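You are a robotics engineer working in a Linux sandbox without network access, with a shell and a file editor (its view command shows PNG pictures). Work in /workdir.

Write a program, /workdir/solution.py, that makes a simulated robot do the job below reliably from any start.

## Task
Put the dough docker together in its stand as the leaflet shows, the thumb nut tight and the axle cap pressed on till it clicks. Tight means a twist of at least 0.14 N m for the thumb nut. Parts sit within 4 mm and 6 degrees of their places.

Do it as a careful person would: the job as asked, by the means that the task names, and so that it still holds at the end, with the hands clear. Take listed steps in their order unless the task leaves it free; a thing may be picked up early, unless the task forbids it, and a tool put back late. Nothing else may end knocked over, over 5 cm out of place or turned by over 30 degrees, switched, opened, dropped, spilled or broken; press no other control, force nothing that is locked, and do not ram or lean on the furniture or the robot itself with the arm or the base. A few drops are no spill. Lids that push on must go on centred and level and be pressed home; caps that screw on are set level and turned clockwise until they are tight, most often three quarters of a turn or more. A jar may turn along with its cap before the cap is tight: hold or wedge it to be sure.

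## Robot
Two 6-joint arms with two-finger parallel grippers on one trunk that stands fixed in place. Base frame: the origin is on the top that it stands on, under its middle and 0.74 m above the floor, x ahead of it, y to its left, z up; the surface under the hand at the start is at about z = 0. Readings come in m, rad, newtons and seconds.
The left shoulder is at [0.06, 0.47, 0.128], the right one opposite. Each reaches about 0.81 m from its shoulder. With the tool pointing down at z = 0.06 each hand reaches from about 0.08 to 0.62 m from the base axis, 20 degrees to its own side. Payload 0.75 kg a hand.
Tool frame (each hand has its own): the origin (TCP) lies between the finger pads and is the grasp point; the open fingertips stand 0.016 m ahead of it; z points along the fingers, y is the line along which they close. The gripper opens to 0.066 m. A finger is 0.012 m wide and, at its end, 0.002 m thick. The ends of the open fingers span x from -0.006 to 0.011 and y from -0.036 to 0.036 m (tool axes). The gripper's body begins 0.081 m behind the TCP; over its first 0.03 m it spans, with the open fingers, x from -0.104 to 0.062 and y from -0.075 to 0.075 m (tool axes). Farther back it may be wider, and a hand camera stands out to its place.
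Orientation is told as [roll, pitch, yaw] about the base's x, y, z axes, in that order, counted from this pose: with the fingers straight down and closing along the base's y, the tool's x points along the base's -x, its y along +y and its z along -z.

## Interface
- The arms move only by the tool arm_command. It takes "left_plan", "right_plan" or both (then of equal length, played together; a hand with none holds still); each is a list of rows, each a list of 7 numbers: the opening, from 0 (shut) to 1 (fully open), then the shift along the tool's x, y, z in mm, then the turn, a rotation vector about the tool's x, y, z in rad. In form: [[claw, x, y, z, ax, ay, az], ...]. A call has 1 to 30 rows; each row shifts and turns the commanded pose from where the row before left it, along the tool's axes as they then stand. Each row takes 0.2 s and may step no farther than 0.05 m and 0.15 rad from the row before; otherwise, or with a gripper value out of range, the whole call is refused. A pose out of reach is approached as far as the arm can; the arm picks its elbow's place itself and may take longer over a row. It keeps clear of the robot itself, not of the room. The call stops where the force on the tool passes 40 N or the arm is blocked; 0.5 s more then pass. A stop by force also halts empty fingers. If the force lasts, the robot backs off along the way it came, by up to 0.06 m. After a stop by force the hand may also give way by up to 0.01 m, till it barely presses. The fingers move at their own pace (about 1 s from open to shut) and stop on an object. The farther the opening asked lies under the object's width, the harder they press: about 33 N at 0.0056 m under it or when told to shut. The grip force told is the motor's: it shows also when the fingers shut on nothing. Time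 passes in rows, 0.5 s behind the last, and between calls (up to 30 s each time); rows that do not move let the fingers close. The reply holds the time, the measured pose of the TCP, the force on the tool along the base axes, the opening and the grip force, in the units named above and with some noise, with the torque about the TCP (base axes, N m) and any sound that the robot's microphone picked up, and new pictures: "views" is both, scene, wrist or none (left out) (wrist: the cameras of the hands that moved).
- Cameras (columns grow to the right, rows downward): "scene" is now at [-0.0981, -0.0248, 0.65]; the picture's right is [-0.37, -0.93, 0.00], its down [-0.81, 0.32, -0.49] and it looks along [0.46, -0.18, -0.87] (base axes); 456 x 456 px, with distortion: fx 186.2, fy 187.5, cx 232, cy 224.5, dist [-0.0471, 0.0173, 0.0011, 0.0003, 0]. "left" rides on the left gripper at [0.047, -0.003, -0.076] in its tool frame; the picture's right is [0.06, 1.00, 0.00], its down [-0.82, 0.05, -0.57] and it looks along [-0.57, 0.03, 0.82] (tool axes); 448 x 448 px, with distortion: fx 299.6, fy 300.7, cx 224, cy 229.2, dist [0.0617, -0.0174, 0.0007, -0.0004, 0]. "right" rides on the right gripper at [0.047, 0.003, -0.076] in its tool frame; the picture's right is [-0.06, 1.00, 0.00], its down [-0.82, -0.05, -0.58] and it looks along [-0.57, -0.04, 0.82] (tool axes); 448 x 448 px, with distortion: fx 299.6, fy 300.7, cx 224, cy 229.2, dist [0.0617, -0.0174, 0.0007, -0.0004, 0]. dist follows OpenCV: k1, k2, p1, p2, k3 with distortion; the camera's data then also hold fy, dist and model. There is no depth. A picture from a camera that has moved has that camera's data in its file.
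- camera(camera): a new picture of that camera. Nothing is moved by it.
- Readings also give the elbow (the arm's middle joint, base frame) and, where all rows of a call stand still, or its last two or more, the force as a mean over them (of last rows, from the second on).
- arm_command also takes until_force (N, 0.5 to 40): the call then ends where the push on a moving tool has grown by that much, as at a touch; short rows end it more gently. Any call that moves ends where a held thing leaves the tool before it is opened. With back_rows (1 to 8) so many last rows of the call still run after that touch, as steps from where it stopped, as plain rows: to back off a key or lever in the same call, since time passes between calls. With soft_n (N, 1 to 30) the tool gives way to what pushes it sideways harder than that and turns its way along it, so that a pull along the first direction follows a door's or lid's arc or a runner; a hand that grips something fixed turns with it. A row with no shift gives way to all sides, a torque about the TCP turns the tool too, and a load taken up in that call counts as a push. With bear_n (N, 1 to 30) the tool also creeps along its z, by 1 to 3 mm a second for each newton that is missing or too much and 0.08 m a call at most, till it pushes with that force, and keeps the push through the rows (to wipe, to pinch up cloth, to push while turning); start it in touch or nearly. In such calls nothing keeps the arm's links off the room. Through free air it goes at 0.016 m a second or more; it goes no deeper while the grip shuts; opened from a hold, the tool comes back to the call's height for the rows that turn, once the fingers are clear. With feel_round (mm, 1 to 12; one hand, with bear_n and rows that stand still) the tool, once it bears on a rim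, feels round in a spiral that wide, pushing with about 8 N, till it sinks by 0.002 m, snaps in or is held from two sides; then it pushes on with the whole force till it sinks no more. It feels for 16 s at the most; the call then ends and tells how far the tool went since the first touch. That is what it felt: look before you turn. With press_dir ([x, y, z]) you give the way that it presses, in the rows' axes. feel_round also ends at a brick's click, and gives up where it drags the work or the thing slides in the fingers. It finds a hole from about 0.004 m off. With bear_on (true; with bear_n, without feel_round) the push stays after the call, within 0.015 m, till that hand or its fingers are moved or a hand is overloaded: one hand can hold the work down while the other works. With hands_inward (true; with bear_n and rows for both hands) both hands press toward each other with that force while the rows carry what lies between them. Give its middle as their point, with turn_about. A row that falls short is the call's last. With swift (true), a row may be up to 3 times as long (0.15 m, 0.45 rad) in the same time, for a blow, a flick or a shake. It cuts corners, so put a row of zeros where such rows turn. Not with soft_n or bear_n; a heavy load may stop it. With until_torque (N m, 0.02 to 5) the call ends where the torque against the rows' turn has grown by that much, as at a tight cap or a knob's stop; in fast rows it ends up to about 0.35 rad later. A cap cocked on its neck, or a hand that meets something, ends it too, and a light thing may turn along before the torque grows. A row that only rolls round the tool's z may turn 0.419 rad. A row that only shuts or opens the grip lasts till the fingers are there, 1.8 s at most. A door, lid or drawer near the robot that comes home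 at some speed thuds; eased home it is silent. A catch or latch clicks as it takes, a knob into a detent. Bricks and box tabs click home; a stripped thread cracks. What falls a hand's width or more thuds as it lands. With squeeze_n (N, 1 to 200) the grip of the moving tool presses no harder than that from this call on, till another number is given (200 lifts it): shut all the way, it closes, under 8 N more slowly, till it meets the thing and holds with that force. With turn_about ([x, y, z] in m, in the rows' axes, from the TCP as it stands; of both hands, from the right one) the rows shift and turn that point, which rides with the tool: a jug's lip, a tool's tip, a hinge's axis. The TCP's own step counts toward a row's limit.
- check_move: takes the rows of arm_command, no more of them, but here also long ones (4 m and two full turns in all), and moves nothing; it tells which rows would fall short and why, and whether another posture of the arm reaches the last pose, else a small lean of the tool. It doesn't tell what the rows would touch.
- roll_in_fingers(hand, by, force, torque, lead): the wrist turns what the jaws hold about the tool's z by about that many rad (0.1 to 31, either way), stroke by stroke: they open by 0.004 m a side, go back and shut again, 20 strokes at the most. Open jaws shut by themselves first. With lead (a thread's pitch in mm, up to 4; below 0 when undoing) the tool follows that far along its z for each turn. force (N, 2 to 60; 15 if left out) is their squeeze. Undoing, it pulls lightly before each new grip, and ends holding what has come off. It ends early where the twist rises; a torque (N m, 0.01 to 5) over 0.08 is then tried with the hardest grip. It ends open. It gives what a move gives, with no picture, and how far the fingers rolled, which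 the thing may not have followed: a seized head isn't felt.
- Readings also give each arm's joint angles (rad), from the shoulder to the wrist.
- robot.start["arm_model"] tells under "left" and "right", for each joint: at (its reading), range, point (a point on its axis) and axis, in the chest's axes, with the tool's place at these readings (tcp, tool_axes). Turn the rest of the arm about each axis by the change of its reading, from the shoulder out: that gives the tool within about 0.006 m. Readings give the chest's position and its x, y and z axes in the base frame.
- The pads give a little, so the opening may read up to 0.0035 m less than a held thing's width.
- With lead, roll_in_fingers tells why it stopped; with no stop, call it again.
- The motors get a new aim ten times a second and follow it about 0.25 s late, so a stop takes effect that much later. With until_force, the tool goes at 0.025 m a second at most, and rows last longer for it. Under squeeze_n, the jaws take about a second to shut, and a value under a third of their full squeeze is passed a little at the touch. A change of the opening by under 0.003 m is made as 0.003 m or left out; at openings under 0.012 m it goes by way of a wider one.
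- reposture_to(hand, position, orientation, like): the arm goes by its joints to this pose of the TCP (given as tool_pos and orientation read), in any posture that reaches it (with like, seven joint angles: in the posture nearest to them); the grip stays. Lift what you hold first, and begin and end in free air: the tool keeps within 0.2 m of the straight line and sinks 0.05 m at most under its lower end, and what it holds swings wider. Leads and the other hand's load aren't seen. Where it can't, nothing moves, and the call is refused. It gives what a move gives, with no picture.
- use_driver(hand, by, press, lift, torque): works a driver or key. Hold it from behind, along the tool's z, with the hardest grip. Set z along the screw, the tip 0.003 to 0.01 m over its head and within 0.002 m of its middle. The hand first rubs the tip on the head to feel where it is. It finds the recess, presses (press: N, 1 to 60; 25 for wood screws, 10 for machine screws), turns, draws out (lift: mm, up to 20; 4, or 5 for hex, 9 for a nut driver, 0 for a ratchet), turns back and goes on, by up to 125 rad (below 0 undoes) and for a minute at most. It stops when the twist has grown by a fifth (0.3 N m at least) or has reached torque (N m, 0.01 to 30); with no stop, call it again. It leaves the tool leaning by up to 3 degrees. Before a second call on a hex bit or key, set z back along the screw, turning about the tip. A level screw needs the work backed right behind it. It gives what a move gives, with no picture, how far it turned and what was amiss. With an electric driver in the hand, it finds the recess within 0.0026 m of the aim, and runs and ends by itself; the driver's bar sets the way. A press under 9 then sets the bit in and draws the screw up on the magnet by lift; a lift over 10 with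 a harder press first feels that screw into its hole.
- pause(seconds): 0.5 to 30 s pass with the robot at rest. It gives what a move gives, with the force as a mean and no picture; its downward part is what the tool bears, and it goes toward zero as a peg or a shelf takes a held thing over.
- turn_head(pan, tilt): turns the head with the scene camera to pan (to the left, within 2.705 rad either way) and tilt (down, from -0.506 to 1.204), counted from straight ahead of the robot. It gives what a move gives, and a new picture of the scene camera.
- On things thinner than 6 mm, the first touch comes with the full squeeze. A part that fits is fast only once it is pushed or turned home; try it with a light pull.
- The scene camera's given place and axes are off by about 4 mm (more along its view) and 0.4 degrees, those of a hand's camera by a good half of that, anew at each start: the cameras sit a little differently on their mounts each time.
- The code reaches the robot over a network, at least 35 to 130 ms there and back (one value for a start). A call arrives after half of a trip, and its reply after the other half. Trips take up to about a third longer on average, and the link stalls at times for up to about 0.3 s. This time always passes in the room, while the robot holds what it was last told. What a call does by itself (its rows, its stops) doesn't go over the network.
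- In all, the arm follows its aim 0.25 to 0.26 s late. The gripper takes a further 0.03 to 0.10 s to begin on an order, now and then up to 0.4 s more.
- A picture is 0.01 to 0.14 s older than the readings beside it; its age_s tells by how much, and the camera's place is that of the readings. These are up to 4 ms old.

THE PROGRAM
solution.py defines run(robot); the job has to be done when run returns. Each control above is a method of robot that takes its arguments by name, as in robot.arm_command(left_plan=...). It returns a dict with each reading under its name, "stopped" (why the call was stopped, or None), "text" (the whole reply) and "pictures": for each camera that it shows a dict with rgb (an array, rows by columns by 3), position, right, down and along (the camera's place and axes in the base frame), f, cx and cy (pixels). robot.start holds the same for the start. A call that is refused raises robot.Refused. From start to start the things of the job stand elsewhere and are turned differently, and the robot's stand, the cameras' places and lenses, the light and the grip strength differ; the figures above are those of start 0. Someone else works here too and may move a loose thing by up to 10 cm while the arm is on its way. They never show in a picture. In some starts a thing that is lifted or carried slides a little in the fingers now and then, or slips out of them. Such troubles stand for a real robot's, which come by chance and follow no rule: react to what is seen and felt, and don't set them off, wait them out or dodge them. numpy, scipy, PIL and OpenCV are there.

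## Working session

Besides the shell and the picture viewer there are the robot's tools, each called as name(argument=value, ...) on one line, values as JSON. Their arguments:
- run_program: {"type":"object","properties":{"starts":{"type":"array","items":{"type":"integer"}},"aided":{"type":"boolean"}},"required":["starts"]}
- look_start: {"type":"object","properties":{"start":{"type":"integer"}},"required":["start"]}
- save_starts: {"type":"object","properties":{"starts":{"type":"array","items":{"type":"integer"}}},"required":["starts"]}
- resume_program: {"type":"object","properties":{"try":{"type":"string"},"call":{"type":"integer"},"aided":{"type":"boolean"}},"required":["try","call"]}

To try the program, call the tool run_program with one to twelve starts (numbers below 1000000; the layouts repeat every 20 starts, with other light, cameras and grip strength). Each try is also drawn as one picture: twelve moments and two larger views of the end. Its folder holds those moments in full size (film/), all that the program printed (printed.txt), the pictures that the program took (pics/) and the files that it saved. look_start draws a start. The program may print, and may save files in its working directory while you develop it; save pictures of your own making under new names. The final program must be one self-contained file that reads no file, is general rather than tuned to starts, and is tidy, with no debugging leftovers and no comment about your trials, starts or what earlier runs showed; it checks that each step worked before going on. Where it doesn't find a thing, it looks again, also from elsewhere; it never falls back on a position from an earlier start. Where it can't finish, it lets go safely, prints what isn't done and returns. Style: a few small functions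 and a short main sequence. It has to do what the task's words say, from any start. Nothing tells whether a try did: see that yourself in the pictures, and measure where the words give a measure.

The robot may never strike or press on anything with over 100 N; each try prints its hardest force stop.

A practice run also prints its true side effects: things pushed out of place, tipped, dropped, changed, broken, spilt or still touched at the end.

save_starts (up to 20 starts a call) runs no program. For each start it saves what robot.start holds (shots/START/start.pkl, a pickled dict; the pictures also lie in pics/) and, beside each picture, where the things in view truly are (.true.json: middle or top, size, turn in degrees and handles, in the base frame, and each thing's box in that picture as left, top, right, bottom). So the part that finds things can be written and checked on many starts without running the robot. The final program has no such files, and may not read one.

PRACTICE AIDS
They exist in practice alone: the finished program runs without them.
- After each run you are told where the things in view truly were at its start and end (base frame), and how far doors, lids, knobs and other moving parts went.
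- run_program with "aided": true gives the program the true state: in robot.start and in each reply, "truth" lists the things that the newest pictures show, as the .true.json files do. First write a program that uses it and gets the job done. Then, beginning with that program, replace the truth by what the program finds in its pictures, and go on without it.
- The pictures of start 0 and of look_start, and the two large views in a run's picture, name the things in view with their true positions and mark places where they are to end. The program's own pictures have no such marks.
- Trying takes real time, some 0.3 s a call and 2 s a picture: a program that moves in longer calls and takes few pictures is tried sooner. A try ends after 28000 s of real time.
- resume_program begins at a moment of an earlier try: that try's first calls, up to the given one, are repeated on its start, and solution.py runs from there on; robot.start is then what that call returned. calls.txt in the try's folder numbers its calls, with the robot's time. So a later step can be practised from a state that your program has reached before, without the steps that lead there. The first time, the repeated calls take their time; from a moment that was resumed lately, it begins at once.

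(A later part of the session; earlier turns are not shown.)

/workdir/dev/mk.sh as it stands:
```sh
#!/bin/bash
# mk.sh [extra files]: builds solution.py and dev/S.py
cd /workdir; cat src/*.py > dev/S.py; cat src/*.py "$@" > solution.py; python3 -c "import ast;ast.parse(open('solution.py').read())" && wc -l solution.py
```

```bash
cd /workdir && cat src/e_calib.py src/f_room.py src/g_job.py
```

```text
# ---------------------------------------------------------------- calibration

ERROR_SIZE = np.r_[0.015, 0.01, 0.01, 0.05, 0.05, 0.05, 0.006, 0.004, 0.002, [0.001] * 3, [0.004] * 3]


def find_camera(arm, view):
    """Finds how the camera sits on the gripper, from the outline of the open fingers."""
    def fingers(eye):
        rows = []
        for side in (1, -1):
            corners = finger_corners(view.gap, side)[::-side]
            rows += [edge(0.9 * a + 0.1 * b, 0.1 * a + 0.9 * b, 12 if norm(a - b) < 0.02 else 32, -DARKER)
                     for a, b in zip(corners, corners[1:])]
        return np.vstack(rows)

    bare = View(view.picture)
    bare.camera = arm.mount
    shifts = np.vstack([grid(0.008, 0.0007) + z * Z for z in np.arange(-0.006, 0.007, 0.002)])
    pose, share, _ = fit([bare], fingers, search([bare], fingers, Pose(), shifts), [0.003] * 3 + [0.004] * 3, (5, 3, 2, 1.5))
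    if share > 0.6:
        arm.mount = pose.inverse() @ arm.mount
    return share > 0.6


class Survey:
    """The rings on their pegs serve as marks from which the errors of both arms are worked out."""

    def __init__(self, arms):
        self.arms, self.kinds, self.marks, self.sights = arms, [], np.zeros((0, 3)), []

    def match(self, kind, place, within):
        gaps = np.where(np.array(self.kinds, str) == kind, norm((self.marks - place)[:, :2]), 1)
        return int(np.argmin(gaps)) if np.any(gaps < within) else None

    def add(self, view, board):
        seen = []
        for kind in ('wheel', 'disc', 'spacer'):
            top, eye = PEG_SEAT + HEIGHT[kind], view.camera.p
            for place in rings_in(view, kind, top, board.p, 0.34):
                place = eye + (place - eye) * (top - eye[2]) / (place[2] - eye[2])
                if norm(place - eye) < 0.42 and on_board(board, place, 0.02):
                    seen.append((kind, place))
        shifts = [0 * Z] + [mark - place for _, place in seen for mark in self.marks if norm(mark - place) < 0.045]
        shift = max(shifts, key=lambda s: sum(self.match(k, p + s, 0.015) is not None for k, p in seen) - 20 * norm(s))
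        marks = []
        for kind, place in seen:
            if self.match(kind, place + shift, 0.025) is None:
                self.kinds.append(kind)
                self.marks = np.vstack([self.marks, place + shift])
            marks.append(self.match(kind, place + shift, 0.025))
        if seen:
            self.sights.append((view, marks, view.project(np.array([place for _, place in seen]))))
            self.adjust()

    def adjust(self, rounds=5):
        tops, cameras = PEG_SEAT + np.array([HEIGHT[kind] for kind in self.kinds]), {}

        def camera(view, error):
            key = id(view), error.tobytes()
            if key not in cameras:
                cameras[key] = view.arm.pose(view.q, error * ERROR_SIZE) @ view.arm.mount
            return cameras[key]

        def misfit(x):
            errors, marks = dict(zip(self.arms, x[:30].reshape(2, 15))), x[30:].reshape(-1, 3) / 100
            off = [view.project(marks[which], camera(view, errors[view.arm])) - pixels for view, which, pixels in self.sights]
            off = np.r_[np.concatenate(off).ravel() / 0.3, (marks[:, 2] - tops) / 0.0003]
            return np.r_[x[:30], off / (1 + (off / 3) ** 2) ** 0.25]

        start = np.concatenate([arm.error / ERROR_SIZE for arm in self.arms] + [self.marks.ravel() * 100])
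        result = least_squares(misfit, start, max_nfev=rounds)
        self.marks, self.spread = result.x[30:].reshape(-1, 3) / 100, 0.3 * np.median(np.abs(result.fun[30:]))
        for arm, error in zip(self.arms, result.x[:30].reshape(2, 15)):
            arm.error = error * ERROR_SIZE


BOARD_SIZE = np.array([0.32, 0.62])


def on_board(board, place, margin=0.0):
    return np.all(np.abs(board.inverse() @ place)[..., :2] < BOARD_SIZE / 2 + margin, -1)


def board_in(view):
    """The blue board in a picture of the scene camera, its x pointing away from the robot."""
    points, colours, _ = from_above(view, BOARD_TOP, 0.3 * X, 0.6, 0.003)
    count, labels, stats, _ = cv2.connectedComponentsWithStats(np.uint8(likeness('board', colours) * (colours[..., 2] > 60) > 0.8))
    if count < 2:
        return None
    patch = points[labels == 1 + np.argmax(stats[1:, cv2.CC_STAT_AREA])]
    middle, size, angle = cv2.minAreaRect(np.float32(patch[:, :2]))
    if np.abs(np.sort(size) - BOARD_SIZE).max() > 0.04:
        return None
    return Pose([*middle, BOARD_TOP], turn(wrap(np.radians(angle + 90 * (size[0] > size[1])), np.pi) * Z))


# ---------------------------------------------------------------- keeping clear

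BODY = np.array([[[-0.04, -0.075, -0.135], [0.062, 0.075, -0.081]], [[-0.104, -0.035, -0.14], [0, 0.035, -0.081]]])
FINGER_BOXES = np.array([[[-0.005, 0, 0.005], [0.011, 0.005, 0.017]], [[-0.013, 0, -0.015], [0.014, 0.015, 0.005]],
                         [[-0.025, 0, -0.045], [0.02, 0.026, -0.015]], [[-0.035, 0, -0.081], [0.025, 0.04, -0.045]]])
LOAD = np.array([[[-0.025, -0.03, -0.005], [0.03, 0.03, 0.025]]])


def balls(points, radius):
    points = np.atleast_2d(points)
    return np.c_[points, np.full(len(points), radius)]


def clearance(arm, q, things, gap=FULL_GAP, load=False):
    """The least room between an arm and a set of balls, or between its gripper's body and the board."""
    tool, places = arm.pose(q), arm.links(q)[1]
    finger = FINGER_BOXES + gap / 2 * Y
    boxes = np.vstack([BODY, finger, np.sort(finger * [1, -1, 1], axis=1)] + [LOAD] * load)
    local = (tool.inverse() @ things[:, :3])[:, None]
    room = [(norm(local - np.clip(local, boxes[:, 0], boxes[:, 1])).min(1) - things[:, 3]).min()]
    for a, b in ((places[2], places[3]), (places[3], tool @ (-0.14 * Z))):
        along = np.clip((things[:, :3] - a) @ (b - a) / norm(b - a) ** 2, 0, 1)
        room.append((norm(things[:, :3] - a - along[:, None] * (b - a)) - things[:, 3]).min() - 0.035)
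    room.append(tool.p[2] + np.min((boxes if load else BODY) * tool.R[2], axis=1).sum(1).min() - BOARD_TOP)
    return min(room)


def arm_balls(arm):
    tool, places = arm.pose(), arm.links(arm.q)[1]
    return np.vstack([balls(between(places[2], places[3], 10), 0.04), balls(between(places[3], tool @ (-0.05 * Z), 6), 0.04),
                      balls(tool @ np.array([[-0.07, 0, -0.11], [0.02, 0.04, -0.11], [0.02, -0.04, -0.11]]), 0.045),
                      balls(tool @ between(-arm.gap / 2 * Y, arm.gap / 2 * Y, 3), 0.02)])


def pole_balls():
    return np.vstack([balls(between(0 * Z, 0.04 * Z, 3), 0.048), balls(between(0.08 * Z, [-0.08, 0, 0.6], 25), 0.034)])


def leaflet_balls(board):
    """The leaflet leans back from a line behind the board."""
    foot, slope = np.array([BOARD_SIZE[0] / 2 + 0.04, 0, -BOARD_TOP]), np.array([0.14, 0, 0.265])
    sheet = [between(foot + share * slope - 0.205 * Y, foot + share * slope + 0.205 * Y, 28) for share in np.linspace(0, 1, 20)]
    return balls(board @ np.vstack(sheet), 0.01)


def stand_balls(stand):
    post = [between([x, -0.096, 0], [x, -0.096, 0.086], 10) for x in (-0.012, 0, 0.012)]
    plate = [between([x, -0.11, -0.008], [x, 0.11, -0.008], 18) for x in np.linspace(-0.028, 0.028, 5)]
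    return balls(stand @ np.vstack(post + plate + [between([0, 0.02, 0.006], [0, 0.08, 0.006], 6)]), 0.009)


def frame_balls(frame):
    corners = [TIP * Z, 0 * Z, -BAR * Y, on_handle(BAR), on_handle(HANDLE_START)]
    wire = np.vstack([between(a, b, 14) for a, b in zip(corners, corners[1:])])
    return np.vstack([balls(frame @ wire, WIRE), balls(frame @ between(on_handle(HANDLE_START + 0.01), on_handle(HANDLE_END - 0.01), 10), HANDLE_RADIUS)])


def part_balls(kind, top):
    size, height = PIN_REACH if kind == 'wheel' else RADIUS[kind], HEIGHT[kind] / 2
    return balls(top + rim(size - height, -height, 10)[:, :3], height)


# ---------------------------------------------------------------- the work place

# Survey views: the point looked at on the board (y toward the arm's side), the hand's height, lean, spin and sway.
SURVEY = [(-0.04, 0.22, 0.21, 0.2, 0.0, 0.0), (-0.04, 0.22, 0.17, 0.0, 1.3, 0.25), (-0.04, 0.22, 0.16, 0.45, 2.6, -0.2),
          (-0.04, 0.22, 0.19, -0.1, -1.3, -0.2), (-0.04, 0.22, 0.16, 0.5, -2.6, 0.2), (0.03, 0.22, 0.16, -0.2, 0.3, 0.0),
          (-0.06, 0.1, 0.22, 0.4, -2.7, 0.0), (-0.05, -0.08, 0.21, 0.3, 0.0, 0.0), (0.04, 0.0, 0.19, 0.25, 1.0, 0.0),
          (-0.07, 0.0, 0.2, 0.4, 2.7, 0.0)]


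class Bench:
    """The two arms and what is known of the things in front of them."""

    def __init__(self, robot):
        self.robot = robot
        self.arms = self.left, self.right = Arm(robot, 'left'), Arm(robot, 'right')
        self.board = self.stand = self.frame = None
        self.loose = []  # kind and place of the top of each part that lies about
        self.stack = []  # the kinds that are on the axle

    def obstacles(self, arm, without=None):
        found = [pole_balls(), arm_balls(self.right if arm is self.left else self.left)]
        if self.board:
            found.append(leaflet_balls(self.board))
        if self.stand:
            found.append(stand_balls(self.stand))
        if self.frame and without is not self.frame:
            found.append(frame_balls(self.frame))
            found += [part_balls(kind, self.frame @ (stack_top(self.stack[:i + 1]) * Z)) for i, kind in enumerate(self.stack)]
        found += [part_balls(kind, top) for kind, top in self.loose if top is not without]
        return np.vstack(found)

    def routes(self, arm, end):
        """Lists of postures to pass on the way to another: none, then higher ones, then random ones."""
        yield []
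        ends = [(arm.pose(q), q) for q in (arm.q, end)]
        for height in (0.1, 0.16, 0.22, 0.27, 0.31):
            stops = [arm.joints(pose + (height - pose.p[2]) * Z, q) for pose, q in ends if pose.p[2] < height]
            stops = [q for q in stops if q is not None]
            yield stops
            for share in (0.25, 0.6) * (height > 0.2):
                yield [q + share * (arm.rest() - q) * [0, 1, 1, 0, 0, 0] for q in stops or (arm.q, end)]
        chance = np.random.default_rng(0)
        for _ in range(300):
            yield [np.clip(q + chance.normal(size=6) * 0.3 - 0.2 * np.eye(6)[1], JOINT_LOW, JOINT_HIGH) for q in (arm.q, end)]

    def travel(self, arm, goal):
        """Takes a hand through free air to a pose, on a way that keeps clear."""
        things, end = self.obstacles(arm), arm.joints(goal)
        if end is None:
            raise Failed(f'the {arm.name} arm cannot reach that far')

        def room(q):
            return clearance(arm, q, things, arm.gap, arm.claw == 0)

        ends = [(arm.pose(q).p, room(q) - 0.003) for q in (arm.q, end)]
        for stops in self.routes(arm, end):
            legs = list(zip([arm.q] + stops, stops + [end]))
            if all(room(q) > min(0.022, *(own + 0.2 * max(norm(arm.pose(q).p - place) - 0.02, 0) for place, own in ends))
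                   for a, b in legs for q in arm.arc(a, b, 0.5)):
                if arm.follow([q for a, b in legs for q in arm.arc(a, b) + [b]][:-1])['stopped']:
                    raise Failed(f'the {arm.name} arm was stopped on its way')
                return
        raise Failed(f'there is no free way for the {arm.name} arm')

    def park(self, arm):
        self.travel(arm, arm.pose(arm.rest()))

    def look_at(self, arm, target, height, lean=0.2, spin=0.0, sway=0.0):
        """A picture of a point, or None if the hand cannot get there."""
        R = arm.downward(target, lean, spin, sway)
        sight, lens = R @ [-0.3, 0, 0.95], R @ arm.mount.p
        goal = Pose(target - lens + sight * (height - target[2] + lens[2]) / sight[2], R)
        q = arm.joints(goal)
        if q is None or clearance(arm, q, self.obstacles(arm)) < 0.022:
            return None
        self.travel(arm, goal)
        return arm.look()

    def find_board(self):
        for pan, tilt in ((-0.1, 1.1), (0.3, 0.9), (-0.5, 0.9), (0.0, 0.7)):
            self.board = board_in(View(self.robot.turn_head(pan=pan, tilt=tilt)['pictures']['scene']))
            if self.board:
                return
        raise Failed('the board is not to be seen')

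    def survey(self):
        """Calibrates the arms and finds the stand, the frame and the rings."""
        for arm in self.arms:
            self.park(arm)
        self.find_board()
        survey, views = Survey(self.arms), []
        for arm in self.arms:
            known = False
            for x, y, height, lean, spin, sway in SURVEY:
                view = self.look_at(arm, self.board @ [x, y * arm.side, 0.02], height, lean, -spin * arm.side, -sway * arm.side)
                if view and not known:
                    known = find_camera(arm, view)
                    view = View(view.picture, arm)
                if view and known:
                    views.append(view)
                    survey.add(view, self.board)
            self.park(arm)
        survey.adjust(30)
        for view in views:
            view.camera = view.arm.pose(view.q) @ view.arm.mount
        self.loose = [(kind, mark) for i, (kind, mark) in enumerate(zip(survey.kinds, survey.marks))
                      if sum(i in marks for _, marks, _ in survey.sights) > 1]
        views = [view for view in views if norm((view.camera.p - self.board.p)[:2]) < 0.22]
        self.stand, self.frame = stand_in(views, self.board), lying_frame_in(views, self.board)
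        return survey
```

```bash
cd /workdir && cat src/h_frame.py src/i_rings.py && for f in dev/log.py dev/state.py dev/e7.py dev/e9.py dev/data.py tmp/cap.py; do echo "#### $f"; cat $f; done; ls runs
```

```text
# ---------------------------------------------------------------- seating the frame

def frame_grip(bench, arm):
    """The tool's pose on the handle that leaves most room on the whole way into the stand."""
    things, seat, options = bench.obstacles(arm, bench.frame), bench.stand @ SEAT, []
    face = -np.sign(bench.frame.R[2, 0])
    for roll, lean, flip, distance in product((0.0, 0.17), (0.0, 0.15, 0.3, 0.45), (1, -1), (0.09, 0.105)):
        R = turn((roll - np.pi / 2) * face * Y) @ turn(lean * X) @ turn(np.pi * Y) @ turn(flip * np.pi / 2 * Z)
        grip = Pose(on_handle(distance), R) @ Pose([-0.003, 0, -0.008 - 0.014 * roll])
        poses = [frame @ grip for frame in (bench.frame + 0.13 * Z, seat + 0.06 * Z, seat)] + [seat @ grip @ Pose(-0.03 * Z)]
        q = arm.joints(bench.frame @ grip)
        path = None if q is None else arm.chain(q, poses, 0.04)
        if path:
            room = min(clearance(arm, q, things, 0.036) for q in [q] + path)
            options.append((min(room, 0.027) - 0.01 * roll - 0.003 * lean - 0.05 * distance, grip))
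    if not options:
        raise Failed('the frame lies out of reach')
    return max(options, key=lambda option: option[0])[1]


def side_views(bench, arm, target, height):
    """Pictures of a point from two or three sides."""
    views = [bench.look_at(arm, target, height, lean, 0, sway) for lean, sway in ((0.45, -0.4), (0.4, 0.0), (0.3, 0.4))]
    return [view for view in views if view]


def seat_frame(bench):
    arm, watcher = bench.right, bench.left
    grip = frame_grip(bench, arm)
    arm.grip(0.037)
    bench.travel(arm, bench.frame @ grip @ Pose(-0.07 * Z))
    view = arm.look()
    frame, share, count = fit([view], frame_shape, bench.frame, [0.0002, 0.002, 0.002, 0.02, 0.002, 0.002])
    print('grip', desc(grip), 'frame', desc(bench.frame), desc(frame), share, count)
    arm.ease(bench.frame @ grip @ Pose(-0.012 * Z), 0 * Z, 0.01 * (bench.frame @ grip).R[:, 2])
    arm.creep(bench.frame @ grip, 0 * Z, arm.way)
    print('off', desc(grip.inverse() @ bench.frame.inverse() @ arm.pose()))
    arm.grip(0)
    print('gap', arm.gap)
    held = arm.pose().inverse() @ bench.frame
    arm.move(arm.pose() + 0.03 * Z, 0.01)
    arm.move(arm.pose() + 0.10 * Z)
    seat = bench.stand @ SEAT
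    arm.move((seat + 0.06 * Z) @ held.inverse())
    arm.move((seat + 0.028 * Z) @ held.inverse(), 0.008)
    bench.frame = arm.pose() @ held
    views = side_views(bench, watcher, seat @ [0, -0.04, 0.06], 0.25) + [arm.look()]
    frame, share, count = refit(views, upright_frame, bench.frame, [0.002] * 3 + [0.02] * 3, tries=20)
    print('held', desc(bench.frame), desc(frame), share, count, len(views))
    stand, share, count = fit(views, stand_shape, bench.stand, [0.004, 0.004, 0.0005, 0, 0, 0.04])
    print('stand', desc(bench.stand), desc(stand), share, count)
    held, seat = arm.pose().inverse() @ frame, stand @ SEAT
    arm.ease((seat + 0.015 * Z) @ held.inverse(), held.p, -0.008 * Z)
    print('at', desc(seat.inverse() @ arm.pose() @ held), arm.reply[arm.name + '_ft_force'])
    arm.creep((seat + 0.001 * Z) @ held.inverse(), held.p, arm.way)
    print('at', desc(seat.inverse() @ arm.pose() @ held), arm.reply[arm.name + '_ft_force'])
    arm.grip(0.036)
    arm.move(arm.pose() @ Pose(-0.03 * Z), 0.01)
    bench.frame, bench.stand = seat, stand
    views = side_views(bench, watcher, seat @ [0, -0.04, 0.06], 0.25)
    frame, share, count = refit(views, upright_frame, bench.frame, [0.002] * 3 + [0.02] * 3, tries=20)
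    stand, share2, count2 = fit(views, stand_shape, bench.stand, [0.004, 0.004, 0.0005, 0, 0, 0.04])
    print('seated', desc((stand @ SEAT).inverse() @ frame), share, count, desc(stand), share2)
    bench.frame, bench.stand = frame, stand
    bench.park(watcher)
    bench.park(arm)

# ---------------------------------------------------------------- stacking the rings

HOLD = {'disc': (0.003, 0, 0.01), 'spacer': (0.003, 0, 0.01), 'wheel': (0.0015, 0, 0.007), 'nut': (0, 0, 0.0125), 'cap': (0.002, 0, 0.014)}
RING_LEAN = 0.48  # the hand's camera then looks straight down through the hole


def leaning(yaw, lean=RING_LEAN):
    """Axes of a tool that points down and toward a heading, its camera uppermost."""
    return turn(yaw * Z) @ turn((np.pi - lean) * Y) @ turn(np.pi * Z)


def strain(arm, q):
    """How awkward a posture is: near the joints' ends, stretched, folded or with a straight wrist."""
    margins = np.r_[q - JOINT_LOW, JOINT_HIGH - q, q[2] - 0.4, 2.9 - q[2], abs(q[4]) - 0.2]
    return np.sum(np.clip(0.5 - margins, 0, None) ** 2) + 0.02 * q[3] ** 2


def best_way(bench, arm, options, gap, without=None):
    """Of some lists of poses, the one that the arm goes through most easily."""
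    things, rated = bench.obstacles(arm, without), []
    for poses in options:
        q = arm.joints(poses[0])
        path = None if q is None else arm.chain(q, poses[1:], 0.03)
        if path:
            room = min(clearance(arm, q, things, gap) for q in [q] + path)
            cost = max(strain(arm, q) for q in [q] + path) + 0.02 * norm(q - arm.q) - 30 * min(room, 0.025)
            rated += [(cost, poses)] * bool(room > 0.002)
    if not rated:
        raise Failed(f'the {arm.name} hand has no room')
    return min(rated, key=lambda option: option[0])[1]


def pin_heading(view, top):
    angles = np.arange(120) * np.pi / 60
    points = top - 0.005 * Z + np.array([0.022, 0.0235, 0.025])[:, None, None] * np.c_[np.cos(angles), np.sin(angles), 0 * angles]
    white = view.colour(points)[..., 0]
    shown = view.shows(points)
    return np.angle(np.sum((white - white[shown].mean()) * shown * np.exp(10j * angles))) / 10


def pick_ring(bench, arm, kind):
    top = min((top for other, top in bench.loose if other == kind), key=lambda top: norm(top - arm.shoulder))
    hold, lean = np.array(HOLD[kind]), 0 if kind in ('nut', 'cap') else RING_LEAN
    gap = 0.065 if kind == 'wheel' else 2 * RADIUS[kind] + 0.012

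    def grasp(top, yaw):
        return Pose(top - HEIGHT[kind] / 2 * Z, leaning(yaw, lean)) @ Pose(-hold)

    arm.grip(gap)
    yaws = np.arange(20) * np.pi / 10
    hover, _ = best_way(bench, arm, [[grasp(top, yaw) + 0.05 * Z, grasp(top, yaw)] for yaw in yaws], gap, top)
    bench.travel(arm, hover)
    view = arm.look()
    seen, share, count = fit([view], ring(kind), search([view], ring(kind), Pose(top), grid(0.004, 0.0005)), [0.002, 0.002, 0.0003, 0, 0, 0])
    yaw = heading(hover.R[:, 0])
    if kind == 'wheel':
        yaw -= wrap(yaw - pin_heading(view, seen.p), np.pi / 5)
    goal = grasp(seen.p, yaw)
    arm.ease(goal + 0.012 * Z, hold, -0.008 * Z)
    arm.creep(goal, hold, arm.way)
    off = (arm.pose() @ hold - goal @ hold) * 1000
    arm.grip(0)
    held = arm.pose().inverse() @ seen
    held.p[1] = 0
    bench.loose = [part for part in bench.loose if part[1] is not top]
    arm.move(arm.pose() + 0.012 * Z, 0.004)
    arm.move(arm.pose() + 0.04 * Z)
    now, share2, count = fit([arm.look().in_hand()], close_ring(kind), held, [0.001, 0.001, 0.0005, 0.015, 0.015, 0], (4, 2, 1.5, 1))
    print(kind, 'seen %.2f' % share, 'off', off.round(1), 'gap', arm.gap, 'held', desc(held.inverse() @ now), round(share2, 2))
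    return now


def thread_ring(bench, arm, kind, held):
    tip = bench.frame @ (TIP * Z)
    depth = min(0.055, TIP - stack_top(bench.stack + [kind]) - 0.005)
    mouth = Pose(-HEIGHT[kind] * Z)

    def at(height):
        return Pose(tip + height * Z, R) @ (held @ mouth).inverse()

    options = []
    for yaw in np.arange(10) * np.pi / 5:
        R = turn(yaw * Z)
        options.append([at(0.02), at(-depth - HEIGHT[kind])])
    R = (best_way(bench, arm, options, arm.gap, bench.frame)[0] @ held).R
    aside = 0.042 * unit(at(0).R[:, 2] * [1, 1, 0])
    bench.travel(arm, at(0.03) + -aside)
    for attempt in range(5):
        views = []
        for side in (-1, 1):
            arm.move(at(0.012) + side * aside, 0.015)
            views.append(arm.look())
        tip, clear = tip_in(views, tip)
        now, share, count = fit([view.in_hand() for view in views], close_ring(kind), held, [0.001, 0.001, 0.0005, 0.015, 0.015, 0], (4, 2, 1.5, 1))
        print(' tip', ((tip - bench.stand @ SEAT @ (TIP * Z)) * 1000).round(1), round(clear, 2), 'slid', desc(held.inverse() @ now), round(share, 2))
        held = now
        R = swing(Z, unit(tip - (bench.stand @ SEAT).p)) @ turn(heading(R[:, 0]) * Z)
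        point = (held @ mouth).p
        arm.ease(at(0.002), point, -0.008 * Z)
        before = (arm.pose() @ point - tip) * 1000
        arm.look()
        arm.creep(at(-0.009), point, arm.way)
        after = (arm.pose() @ point - tip) * 1000
        arm.look()
        print(' before', before.round(1), 'after', after.round(1), 'IN' if after[2] < -4.5 else 'BLOCKED')
        if after[2] < -4.5:
            break
        arm.move(arm.pose() + 0.012 * Z, 0.005)
    else:
        raise Failed('no')
    arm.move(arm.pose() + (-depth - HEIGHT[kind] - after[2] / 1000) * R[:, 2], 0.006)
    arm.grip(min(arm.gap + 0.012, FULL_GAP))
    bench.stack.append(kind)
    arm.move(arm.pose() + (depth + 0.035) * R[:, 2], 0.012)
    arm.look()


def stack_ring(bench, kind):
    arm = bench.left if kind == 'wheel' else bench.right
    thread_ring(bench, arm, kind, pick_ring(bench, arm, kind))
    bench.park(arm)
#### dev/log.py

import pickle, traceback, base64, time
np.set_printoptions(precision=4, suppress=True, linewidth=200)
class Spy:
    def __init__(s, robot):
        s._r = robot; s.start = robot.start; s.Refused = robot.Refused; s.log = [('start', {}, robot.start)]; s.marks = {}
    def __getattr__(s, name):
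        def f(**k):
            r = getattr(s._r, name)(**k); s.log.append((name, k, r))
            if r.get('stopped'): print('  [%d] stopped:' % (len(s.log) - 1), r['stopped'][:100])
            for l in r['text'].split('\n'):
                if not l.startswith(('left_', 'right_', 'chest', 'head pan', 'time', 'left joints allow', 'right joints allow', 'stops so far')) and l.strip() and l not in (r.get('stopped') or ''):
                    print('  [%d]' % (len(s.log) - 1), l[:150])
            return r
        return f
    def mark(s, name, bench):
        s.marks[name] = (len(s.log) - 1, pack(bench)); print('mark', name, len(s.log) - 1, 't=%.0f' % s.log[-1][2].get('time', 0))
    def save(s, extra=None): pickle.dump((s.log, (s.marks, extra)), open('log.pkl', 'wb'))
def flat(o):
    if isinstance(o, Pose): return ('Pose', o.p.copy(), o.R.copy())
    if isinstance(o, (list, tuple)): return type(o)(flat(x) for x in o)
    if isinstance(o, dict): return {k: flat(v) for k, v in o.items()}
    return o.copy() if isinstance(o, np.ndarray) else o
def unflat(o):
    if isinstance(o, tuple) and len(o) == 3 and isinstance(o[0], str) and o[0] == 'Pose': return Pose(o[1], o[2])
    if isinstance(o, (list, tuple)): return type(o)(unflat(x) for x in o)
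    if isinstance(o, dict): return {k: unflat(v) for k, v in o.items()}
    return o
def pack(bench):
    return flat(({k: v for k, v in vars(bench).items() if k not in ('robot', 'arms', 'left', 'right')},
                 [{k: v for k, v in vars(a).items() if k not in ('robot', 'reply')} for a in bench.arms]))
def unpack(robot, state):
    b, arms = unflat(state); bench = Bench.__new__(Bench); vars(bench).update(b); bench.robot = robot
    bench.arms = bench.left, bench.right = Arm.__new__(Arm), Arm.__new__(Arm)
    for a, d in zip(bench.arms, arms):
        vars(a).update(d); a.robot = robot; a.reply = robot.start
    return bench
STATE = None
def begin(robot):
    robot = Spy(robot)
    return robot, unpack(robot, pickle.loads(base64.b64decode(STATE))) if STATE else Bench(robot)
def desc(p): return '%s %s' % ((p.p * 1000).round(1), np.degrees(turn_of(p.R)).round(1))
#### dev/state.py
# state.py run mark -> tmp/state.py ; prints the call number
import sys,pickle,base64
log,(marks,_)=pickle.load(open(f'/workdir/runs/{sys.argv[1]}/log.pkl','rb'))
n,st=marks[sys.argv[2]]
open('/workdir/tmp/state.py','w').write('STATE = %r\n'%base64.b64encode(pickle.dumps(st)).decode())
total=sum(1 for l in open(f'/workdir/runs/{sys.argv[1]}/calls.txt') if l.strip()[:1].isdigit())
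print('call',n,'of',len(log)-1,'calls.txt has',total)
#### dev/e7.py
def run(robot):
    robot, bench = begin(robot)
    try:
        if not bench.stand:
            s = bench.survey()
            print('survey', s.spread, len(bench.loose), desc(bench.stand), desc(bench.frame))
            robot.mark('survey', bench)
        if bench.frame.R[2, 2] < 0.5:
            seat_frame(bench)
            robot.mark('frame', bench)
        for kind in (['disc'] + ['wheel', 'spacer'] * 4 + ['wheel', 'disc'])[len(bench.stack):]:
            stack_ring(bench, kind)
            robot.mark('ring%d' % len(bench.stack), bench)
    except Exception:
        print(traceback.format_exc()[-600:])
    robot.save()
#### dev/e9.py
def run(robot):
    robot, bench = begin(robot)
    def tr(name):
        for t in arm.reply['truth']:
            if name in t['name']: return t['centre'], t['yaw'], t['tilt']
    def say(s):
        arm.look(); r = arm.reply
        print(s, 'z %.1f' % (arm.pose().p[2] * 1000), 'q6 %.2f' % arm.q[5], 'F', r['right_ft_force'][2], 'T %.3f' % (arm.pose().R[:, 2] @ r['right_ft_torque']), 'nut', tr('nut'), 'stand', tr('stand'))
    try:
        arm = bench.right
        say('begin')
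        for k in range(3):
            arm.creep(arm.pose() + -.008 * Z, 0 * Z, arm.way); say('down')
        for k in range(8):
            n = int((2.8 - arm.q[5]) / .3)
            r = arm.send([[0, 0, 0, 0, 0, .3]] * n + [[0] * 6], until_torque=0.12); say('turned')
            if r['stopped']: break
            arm.grip(.042)
            arm.send([[0, 0, 0, 0, 0, -.4]] * 13 + [[0, 0, 1.25, 0, 0, 0], [0] * 6])
            arm.grip(0); say('regrip')
        robot.mark('snug', bench)
        for k in range(14):
            arm.send([[0, 0, 0, 0, 0, .04]] + [[0] * 6]); say('step')
            if arm.q[5] > 2.95: break
    except Exception:
        print(traceback.format_exc()[-600:])
    robot.save()
#### dev/data.py
import sys; sys.path.insert(0,'/workdir/dev')
from S import *
import S, pickle, glob
np.set_printoptions(precision=4, suppress=True, linewidth=200)
def load(run):
    log,extra=pickle.load(open(f'/workdir/runs/{run}/log.pkl','rb')); return log,extra
class Fake:
    def __init__(s,log): s.start=log[0][2]
def truth(log,upto=None):
    T={}
    for n,k,r in log[:upto]:
        for t in r.get('truth',[]): T[(t['name'],)+(tuple(t['centre'][:2]) if t['name'] in('spacer','end disc','pin wheel') else ())]=t
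    return list(T.values())
def show(v,k=1,gamma=.7):
    im=((np.clip(v.image,0,255)/255)**gamma*255).astype(np.uint8)
    return cv2.resize(im,None,fx=k,fy=k,interpolation=cv2.INTER_CUBIC)
def sheet(ims,path,cols=None):
    cols=cols or max(1,min(len(ims),1900//ims[0].shape[1])); ims=[cv2.resize(np.ascontiguousarray(i),ims[0].shape[1::-1]) for i in ims]
    ims=ims+[ims[0]*0]*(-len(ims)%cols)
    cv2.imwrite(path,np.vstack([np.hstack(ims[i:i+cols]) for i in range(0,len(ims),cols)])[...,::-1])
def overlay(v,items,size=380,margin=12,centre=None,half=None,label='',gamma=.7,raw=None,dots=True):
    """items: (shape,pose) pairs; crops round them"""
    P=[]
    for shape,pose in items:
        p,t,tint=visible_outline(v,shape,pose)
        if len(p):
            uv=v.project(pose@p); off,pw=v.edges(uv,v.normals(pose@p,t@pose.R.T),tint,1.5); P.append(np.c_[uv,(np.abs(off)<.8)&(pw>2.4)])
    P=np.vstack(P) if P else np.zeros((0,3))
    if centre is None:
        centre=(P[:,:2].min(0)+P[:,:2].max(0))/2 if len(P) else np.array([224,224.])
    if half is None: half=np.ptp(P[:,:2],axis=0).max()/2+margin if len(P) else 224
    k=size/2/half; A=np.array([[-k,0,size/2+k*centre[0]],[0,-k,size/2+k*centre[1]]])
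    if not v.arm: A=np.array([[k,0,size/2-k*centre[0]],[0,k,size/2-k*centre[1]]])
    im=cv2.warpAffine(((np.clip(v.raw if hasattr(v,'raw') else v.image,0,255)/255)**gamma*255).astype(np.uint8),A,(size,size),flags=cv2.INTER_CUBIC)
    if dots:
        for u,w,g in P: cv2.circle(im,tuple(int(round(x*8)) for x in A@[u,w,1]),9,(0,255,0) if g else (255,0,255),-1,cv2.LINE_AA,3)
    cv2.putText(im,str(label),(3,12),0,.42,(255,255,0))
    return im
def views_of(log,arms=None,lo=0,hi=None):
    arms=arms or {h:Arm(Fake(log),h) for h in ('left','right')}
    for i,(n,k,r) in list(enumerate(log))[lo:hi]:
        for h,a in arms.items():
            if h+'_tool_pos' in r: a.read(r)
            if i and h in r.get('pictures',{}):
                v=View(r['pictures'][h],a); v.raw=r['pictures'][h]['rgb']; v.i=i; yield v
def calibrated(run):
    log,_=load(run); cal,marks,kinds,board=pickle.load(open('/workdir/tmp/cal2.pkl','rb'))[run]
    arms={h:Arm(Fake(log),h) for h in ('left','right')}
    for h,a in arms.items(): a.error,a.mount=cal[h]
    return log,list(views_of(log,arms)),marks,kinds,board
KIND={'end disc':'disc','spacer':'spacer','pin wheel':'wheel'}
def true_views(run):
    """views with cameras calibrated against the true ring places"""
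    log,V,marks,kinds,board=calibrated(run)
    T=[(KIND[t['name']],np.r_[t['centre'][:2],t['foot_top_z'][1]]) for t in truth(log) if t['name'] in KIND]
    obs=[]
    for v in V:
        for k,m in zip(kinds[:11],marks[:11]):
            if norm(m-v.camera.p)<.4 and v.shows(m[None])[0]:
                p,s,c=fit([v],ring(k),Pose(m),[.005]*3+[0]*3,(3,2,1.5))
                P=min((t[1] for t in T),key=lambda t:norm(t-m))
                if s>.6 and c>30 and norm(P-m)<.015: obs.append((v,P,v.project(p.p)))
    for a in {v.arm for v in V}:
        O=[o for o in obs if o[0].arm is a]; W=[v for v in V if v.arm is a]
        def res(x):
            cam={v:a.pose(v.q,x*ERROR_SIZE)@a.mount for v in W}
            return np.r_[x,np.concatenate([v.project(P,cam[v])-uv for v,P,uv in O])/.3]
        a.error=least_squares(res,a.error/ERROR_SIZE,loss='soft_l1',f_scale=3).x*ERROR_SIZE
    return log,list(views_of(log,{v.arm.name:v.arm for v in V}))
def fit_dims(items,make,d,free,reaches=(4,3,2,1.5,1.5)):
    """items: (view,pose); make(d)->shape ; d dict"""
    d=dict(d)
    for reach in reaches:
        J=[];E=[];W=[]
        for v,pose in items:
            eye=pose.inverse()@v.camera.p; rows=make(d)(eye)
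            if not len(rows): continue
            ok=v.shows(pose@rows[:,:3])&(norm(rows[:,:3]-eye)<.33)
            if not ok.any(): continue
            P=pose@rows[ok,:3]; uv=v.project(P); n=v.normals(P,rows[ok,3:6]@pose.R.T); off,pw=v.edges(uv,n,rows[ok,6:],reach)
            cols=[]
            for k in free:
                r2=make({**d,k:d[k]+1e-6})(eye)
                cols.append(((v.project(pose@r2[ok,:3])-uv)*n).sum(1)*1e3 if len(r2)==len(rows) else off*0)
            J.append(np.array(cols).T);E.append(off);W.append(np.clip((pw-1.5)/6,0,1))
        J,E,W=np.vstack(J),np.concatenate(E),np.concatenate(W); st=np.zeros(len(free))
        for sc in reach/np.array([1,2,3,3]):
            w=W/(1+((E-J@st)/sc)**2)**2; st=np.linalg.solve(J.T@(J*w[:,None])+np.eye(len(free))*.5,J.T@(w*E))
        for k,s in zip(free,st): d[k]+=s/1000
    print({k:round(float(d[k])*1000,2) for k in free},'good',((np.abs(E-J@st)<.8)&(W>.15)).mean().round(2))
    return d
exec(open('/workdir/dev/log.py').read())
def bench_at(run,mark):
    log,(marks,_)=load(run); n,st=marks[mark]; return log,unpack(Fake(log),st),n
def run_views(run,mark,lo=0,hi=None):
    log,b,n=bench_at(run,mark); return log,b,list(views_of(log,{'left':b.left,'right':b.right},lo,hi))
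#### tmp/cap.py
import sys,time; sys.path.insert(0,'/workdir/dev')
from data import *
def make(d):
    pts=np.vstack([rim(r,h,36)[:,:3] for r,h in ((d['r'],-d['H']+.0005),(d['r'],-d['hs']),(d['rt'],0))])
    def sh(eye):
        rows=[silhouette(pts,eye,40,-REDDER)]
        if eye[2]<-d['H']-.2*norm(eye): rows.append(rim(d['hole'],-d['H'],16,DARKER))
        return np.vstack(rows)
    return sh
d=dict(r=.009,H=.017,hs=.004,rt=.0055,hole=.0045); items=[]; ims=[]
for run in ('009_start6','009_start9','009_start10','009_start13','009_start14','009_start23','009_start28','009_start12'):
    log,V=true_views(run); t=[t for t in truth(log) if t['name']=='axle cap'][0]; c=np.array(t['centre'])
    W=sorted([v for v in V if v.shows(c+.012*np.array([X,-X,Y,-Y])).all()],key=lambda v:norm(v.camera.p-c))[:4]
    ti=np.radians(t['tilt']); best=[]
    for yaw in np.arange(12)*np.pi/6:
        g=Pose(c,turn(yaw*Z)@turn(ti*Y))@Pose(.0085*Z)
        p,s,n=fit(W,make(d),g,[.002]*3+[.2,.2,0],(3,2,1.5,1)); best.append((s,p))
    s,p=max(best,key=lambda b:b[0]); print(run,t['tilt'],t['size'],len(W),round(s,2),((p@(-.0085*Z)-c)*1e3).round(1),np.degrees(np.arccos(p.R[2,2])).round(1))
    items+=[(v,p) for v in W]
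for k in range(2): d=fit_dims(items,make,d,['r','hs','rt','hole'],(2,1.5,1))
sheet([overlay(v,[(make(d),p)],size=200) for v,p in items[::2]],'tmp/a.png',8)
002_start1
003_start1
004_start8
005_start1
005_start2
006_start1
006_start3
006_start8
007_start0
008_start1
009_start10
009_start12
009_start13
009_start14
009_start23
009_start28
009_start6
009_start9
010_start1
011_start1
012_start1
013_start1
014_start1
014_start2
015_start1
016_start1
017_start1
```

```bash
cd /workdir && ls runs/017_start1 runs/017_start1/film | head -40; cat runs/017_start1/printed.txt | head -80; ls shots | head -30; cat shots/3/pics/*scene.true.json | head -c 3000
```

```text
runs/017_start1:
calls.txt
film
film.png
log.pkl
pics
printed.txt
solution.py

runs/017_start1/film:
00_834s.png
01_834s.png
02_878s.png
03_878s.png
04_878s.png
05_926s.png
06_926s.png
07_978s.png
08_978s.png
09_978s.png
10_1012s.png
11_1012s.png
begin z 207.0 q6 -1.24 F 3.5 T 0.047 nut ([0.166, -0.007, 0.197], -145.0, 1) stand ([0.17, -0.08, 0.064], -90.0, 0)
down z 198.8 q6 -1.24 F 4.0 T 0.026 nut ([0.165, -0.007, 0.188], -145.0, 1) stand ([0.17, -0.08, 0.064], -90.0, 0)
down z 192.6 q6 -1.24 F 3.0 T -0.013 nut ([0.166, -0.006, 0.182], -145.0, 1) stand ([0.17, -0.08, 0.064], -90.0, 0)
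down z 191.3 q6 -1.24 F 8.4 T 0.023 nut ([0.165, -0.006, 0.181], -145.0, 2) stand ([0.17, -0.08, 0.064], -90.0, 0)
turned z 191.4 q6 2.65 F -3.0 T -0.095 nut ([0.166, -0.007, 0.182], -7.0, 1) stand ([0.17, -0.08, 0.064], -90.0, 0)
regrip z 190.2 q6 -2.54 F 0.5 T -0.021 nut ([0.168, -0.006, 0.181], -4.0, 1) stand ([0.17, -0.08, 0.064], -90.0, 0)
turned z 189.2 q6 2.55 F 0.7 T -0.033 nut ([0.166, -0.006, 0.18], 71.0, 1) stand ([0.17, -0.08, 0.064], -90.0, 0)
regrip z 189.6 q6 -2.64 F -0.4 T -0.019 nut ([0.169, -0.006, 0.18], 71.0, 0) stand ([0.17, -0.08, 0.064], -90.0, 0)
turned z 189.0 q6 2.76 F 0.6 T -0.070 nut ([0.166, -0.004, 0.18], 131.0, 1) stand ([0.17, -0.08, 0.064], -90.0, 0)
regrip z 187.2 q6 -2.43 F 0.3 T -0.018 nut ([0.169, -0.006, 0.178], 134.0, 0) stand ([0.17, -0.08, 0.064], -90.0, 0)
turned z 188.3 q6 2.65 F -3.6 T -0.050 nut ([0.165, -0.004, 0.18], -151.0, 2) stand ([0.17, -0.08, 0.064], -90.0, 0)
regrip z 187.0 q6 -2.54 F -0.4 T -0.010 nut ([0.17, -0.006, 0.178], -148.0, 0) stand ([0.17, -0.08, 0.064], -90.0, 0)
turned z 186.5 q6 2.56 F -4.8 T -0.058 nut ([0.166, -0.004, 0.178], -73.0, 1) stand ([0.17, -0.08, 0.064], -90.0, 0)
regrip z 186.8 q6 -2.64 F 2.6 T 0.012 nut ([0.169, -0.006, 0.177], -72.0, 0) stand ([0.17, -0.08, 0.064], -90.0, 0)
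turned z 185.5 q6 2.76 F 1.0 T -0.058 nut ([0.166, -0.005, 0.176], -13.0, 1) stand ([0.17, -0.08, 0.064], -90.0, 0)
regrip z 186.1 q6 -2.44 F -0.4 T 0.012 nut ([0.169, -0.006, 0.176], -12.0, 0) stand ([0.17, -0.08, 0.064], -90.0, 0)
turned z 184.8 q6 2.66 F 1.0 T -0.052 nut ([0.167, -0.004, 0.175], 65.0, 1) stand ([0.17, -0.08, 0.064], -90.0, 0)
regrip z 184.8 q6 -2.54 F -0.2 T -0.030 nut ([0.171, -0.006, 0.174], 65.0, 0) stand ([0.17, -0.08, 0.064], -90.0, 0)
  [50] stopped: stopped in row 15 (right hand): the torque grew by the amount asked; the commanded pose is now the m
turned z 185.7 q6 1.28 F 0.0 T 0.310 nut ([0.158, -0.007, 0.176], -143.0, 4) stand ([0.169, -0.08, 0.064], -89.0, 0)
mark snug 51 t=985
step z 185.7 q6 1.28 F 0.2 T -0.226 nut ([0.158, -0.007, 0.176], -143.0, 4) stand ([0.169, -0.08, 0.064], -89.0, 0)
step z 185.4 q6 1.31 F 3.9 T -0.269 nut ([0.158, -0.007, 0.175], -143.0, 4) stand ([0.169, -0.081, 0.064], -89.0, 0)
step z 184.7 q6 1.35 F 1.1 T -0.377 nut ([0.159, -0.007, 0.175], -143.0, 3) stand ([0.169, -0.081, 0.064], -89.0, 0)
step z 184.7 q6 1.38 F -3.1 T -0.396 nut ([0.159, -0.007, 0.175], -143.0, 3) stand ([0.169, -0.081, 0.064], -89.0, 0)
step z 185.0 q6 1.43 F -2.9 T -0.305 nut ([0.159, -0.007, 0.175], -143.0, 3) stand ([0.169, -0.081, 0.064], -89.0, 0)
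step z 184.7 q6 1.50 F 0.0 T 0.009 nut ([0.157, -0.006, 0.175], -143.0, 4) stand ([0.169, -0.08, 0.064], -89.0, 0)
step z 184.8 q6 1.53 F 2.4 T 0.034 nut ([0.158, -0.006, 0.175], -143.0, 4) stand ([0.169, -0.08, 0.064], -89.0, 0)
step z 184.7 q6 1.57 F 4.0 T -0.038 nut ([0.158, -0.005, 0.174], -143.0, 4) stand ([0.169, -0.08, 0.064], -89.0, 0)
step z 184.4 q6 1.61 F 0.5 T -0.041 nut ([0.158, -0.005, 0.174], -143.0, 4) stand ([0.169, -0.08, 0.064], -89.0, 0)
  [70] stopped: stopped in row 2 (right hand): the held thing left the tool; the commanded pose is now the measured 
step z 184.4 q6 1.65 F 3.3 T 0.043 nut ([0.155, 0.001, 0.173], -138.0, 5) stand ([0.168, -0.08, 0.064], -89.0, 0)
step z 184.4 q6 1.69 F 5.0 T 0.041 nut ([0.156, 0.001, 0.173], -138.0, 5) stand ([0.169, -0.08, 0.064], -89.0, 0)
step z 184.3 q6 1.73 F 1.9 T 0.029 nut ([0.157, 0.001, 0.173], -138.0, 5) stand ([0.169, -0.08, 0.064], -89.0, 0)
step z 184.3 q6 1.77 F 0.6 T 0.002 nut ([0.157, 0.001, 0.173], -138.0, 5) stand ([0.169, -0.08, 0.064], -89.0, 0)
step z 184.3 q6 1.81 F -1.3 T -0.014 nut ([0.157, 0.002, 0.173], -138.0, 5) stand ([0.169, -0.08, 0.064], -89.0, 0)
0
1
10
11
12
13
14
15
16
17
18
19
2
3
4
5
6
7
8
9
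{"time_s": 0.0, "things": [{"name": "docker frame", "centre": [0.369, -0.104, 0.024], "size": [0.194, 0.024, 0.172], "yaw": -90.0, "tilt": 90, "foot_top_z": [0.012, 0.036], "box": [186, 228, 244, 269]}, {"name": "end disc", "centre": [0.31, -0.3, 0.025], "size": [0.036, 0.034, 0.01], "yaw": -90.0, "tilt": 0, "foot_top_z": [0.02, 0.03], "box": [269, 236, 280, 247]}, {"name": "pin wheel", "centre": [0.195, 0.162, 0.026], "size": [0.057, 0.055, 0.012], "yaw": -90.0, "tilt": 0, "foot_top_z": [0.02, 0.032], "box": [129, 301, 150, 322]}, {"name": "spacer", "centre": [0.185, -0.305, 0.025], "size": [0.022, 0.021, 0.01], "yaw": -90.0, "tilt": 0, "foot_top_z": [0.02, 0.03], "box": [288, 268, 296, 275]}, {"name": "pin wheel", "centre": [0.195, 0.072, 0.026], "size": [0.057, 0.055, 0.012], "yaw": -90.0, "tilt": 0, "foot_top_z": [0.02, 0.032], "box": [162, 293, 182, 313]}, {"name": "spacer", "centre": [0.185, -0.368, 0.025], "size": [0.022, 0.021, 0.01], "yaw": -90.0, "tilt": 0, "foot_top_z": [0.02, 0.03], "box": [306, 263, 313, 270]}, {"name": "pin wheel", "centre": [0.285, 0.162, 0.026], "size": [0.057, 0.055, 0.012], "yaw": -90.0, "tilt": 0, "foot_top_z": [0.02, 0.032], "box": [129, 274, 148, 292]}, {"name": "spacer", "centre": [0.245, -0.305, 0.025], "size": [0.022, 0.021, 0.01], "yaw": -90.0, "tilt": 0, "foot_top_z": [0.02, 0.03], "box": [281, 253, 288, 260]}, {"name": "pin wheel", "centre": [0.285, 0.072, 0.026], "size": [0.057, 0.055, 0.012], "yaw": -90.0, "tilt": 0, "foot_top_z": [0.02, 0.032], "box": [159, 267, 177, 284]}, {"name": "spacer", "centre": [0.245, -0.368, 0.025], "size": [0.022, 0.021, 0.01], "yaw": -90.0, "tilt": 0, "foot_top_z": [0.02, 0.03], "box": [298, 248, 304, 255]}, {"name": "pin wheel", "centre": [0.365, 0.117, 0.026], "size": [0.057, 0.055, 0.012], "yaw":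 -90.0, "tilt": 0, "foot_top_z": [0.02, 0.032], "box": [143, 250, 161, 265]}, {"name": "end disc", "centre": [0.31, -0.372, 0.025], "size": [0.036, 0.034, 0.01], "yaw": -90.0, "tilt": 0, "foot_top_z": [0.02, 0.03], "box": [288, 232, 299, 241]}, {"name": "thumb nut", "centre": [0.365, -0.288, 0.019], "size": [0.03, 0.029, 0.014], "yaw": -83.0, "tilt": 0, "foot_top_z": [0.012, 0.026], "box": [262, 227, 270, 235]}, {"name": "axle cap", "centre": [0.516, -0.367, 0.009], "size": [0.018, 0.018, 0.017], "yaw": 98.0, "tilt": 89, "foot_top_z": [-0.004, 0.021]}, {"name": "docker stand", "centre": [0.22, -0.13, 0.064], "size": [0.236, 0.072, 0.104], "yaw": -90.0, "tilt": 0, "foot_top_z": [0.012, 0.116], "box": [197, 247, 276, 300]}, {"name": "docker drying board", "centre": [0.305, -0.1, 0.014], "size": [0.62, 0.32, 0.027], "yaw": -90.0, "tilt": 0, "foot_top_z": [0.0, 0.027], "box": [123, 208, 326, 337]}]}
```

View /workdir/start0/pics/000_scene.png

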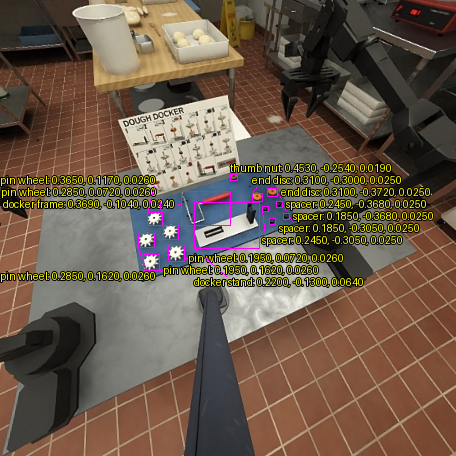

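```bash
cd /workdir && dev/mk.sh dev/log.py dev/e7.py
```

```text
1124 solution.py
```

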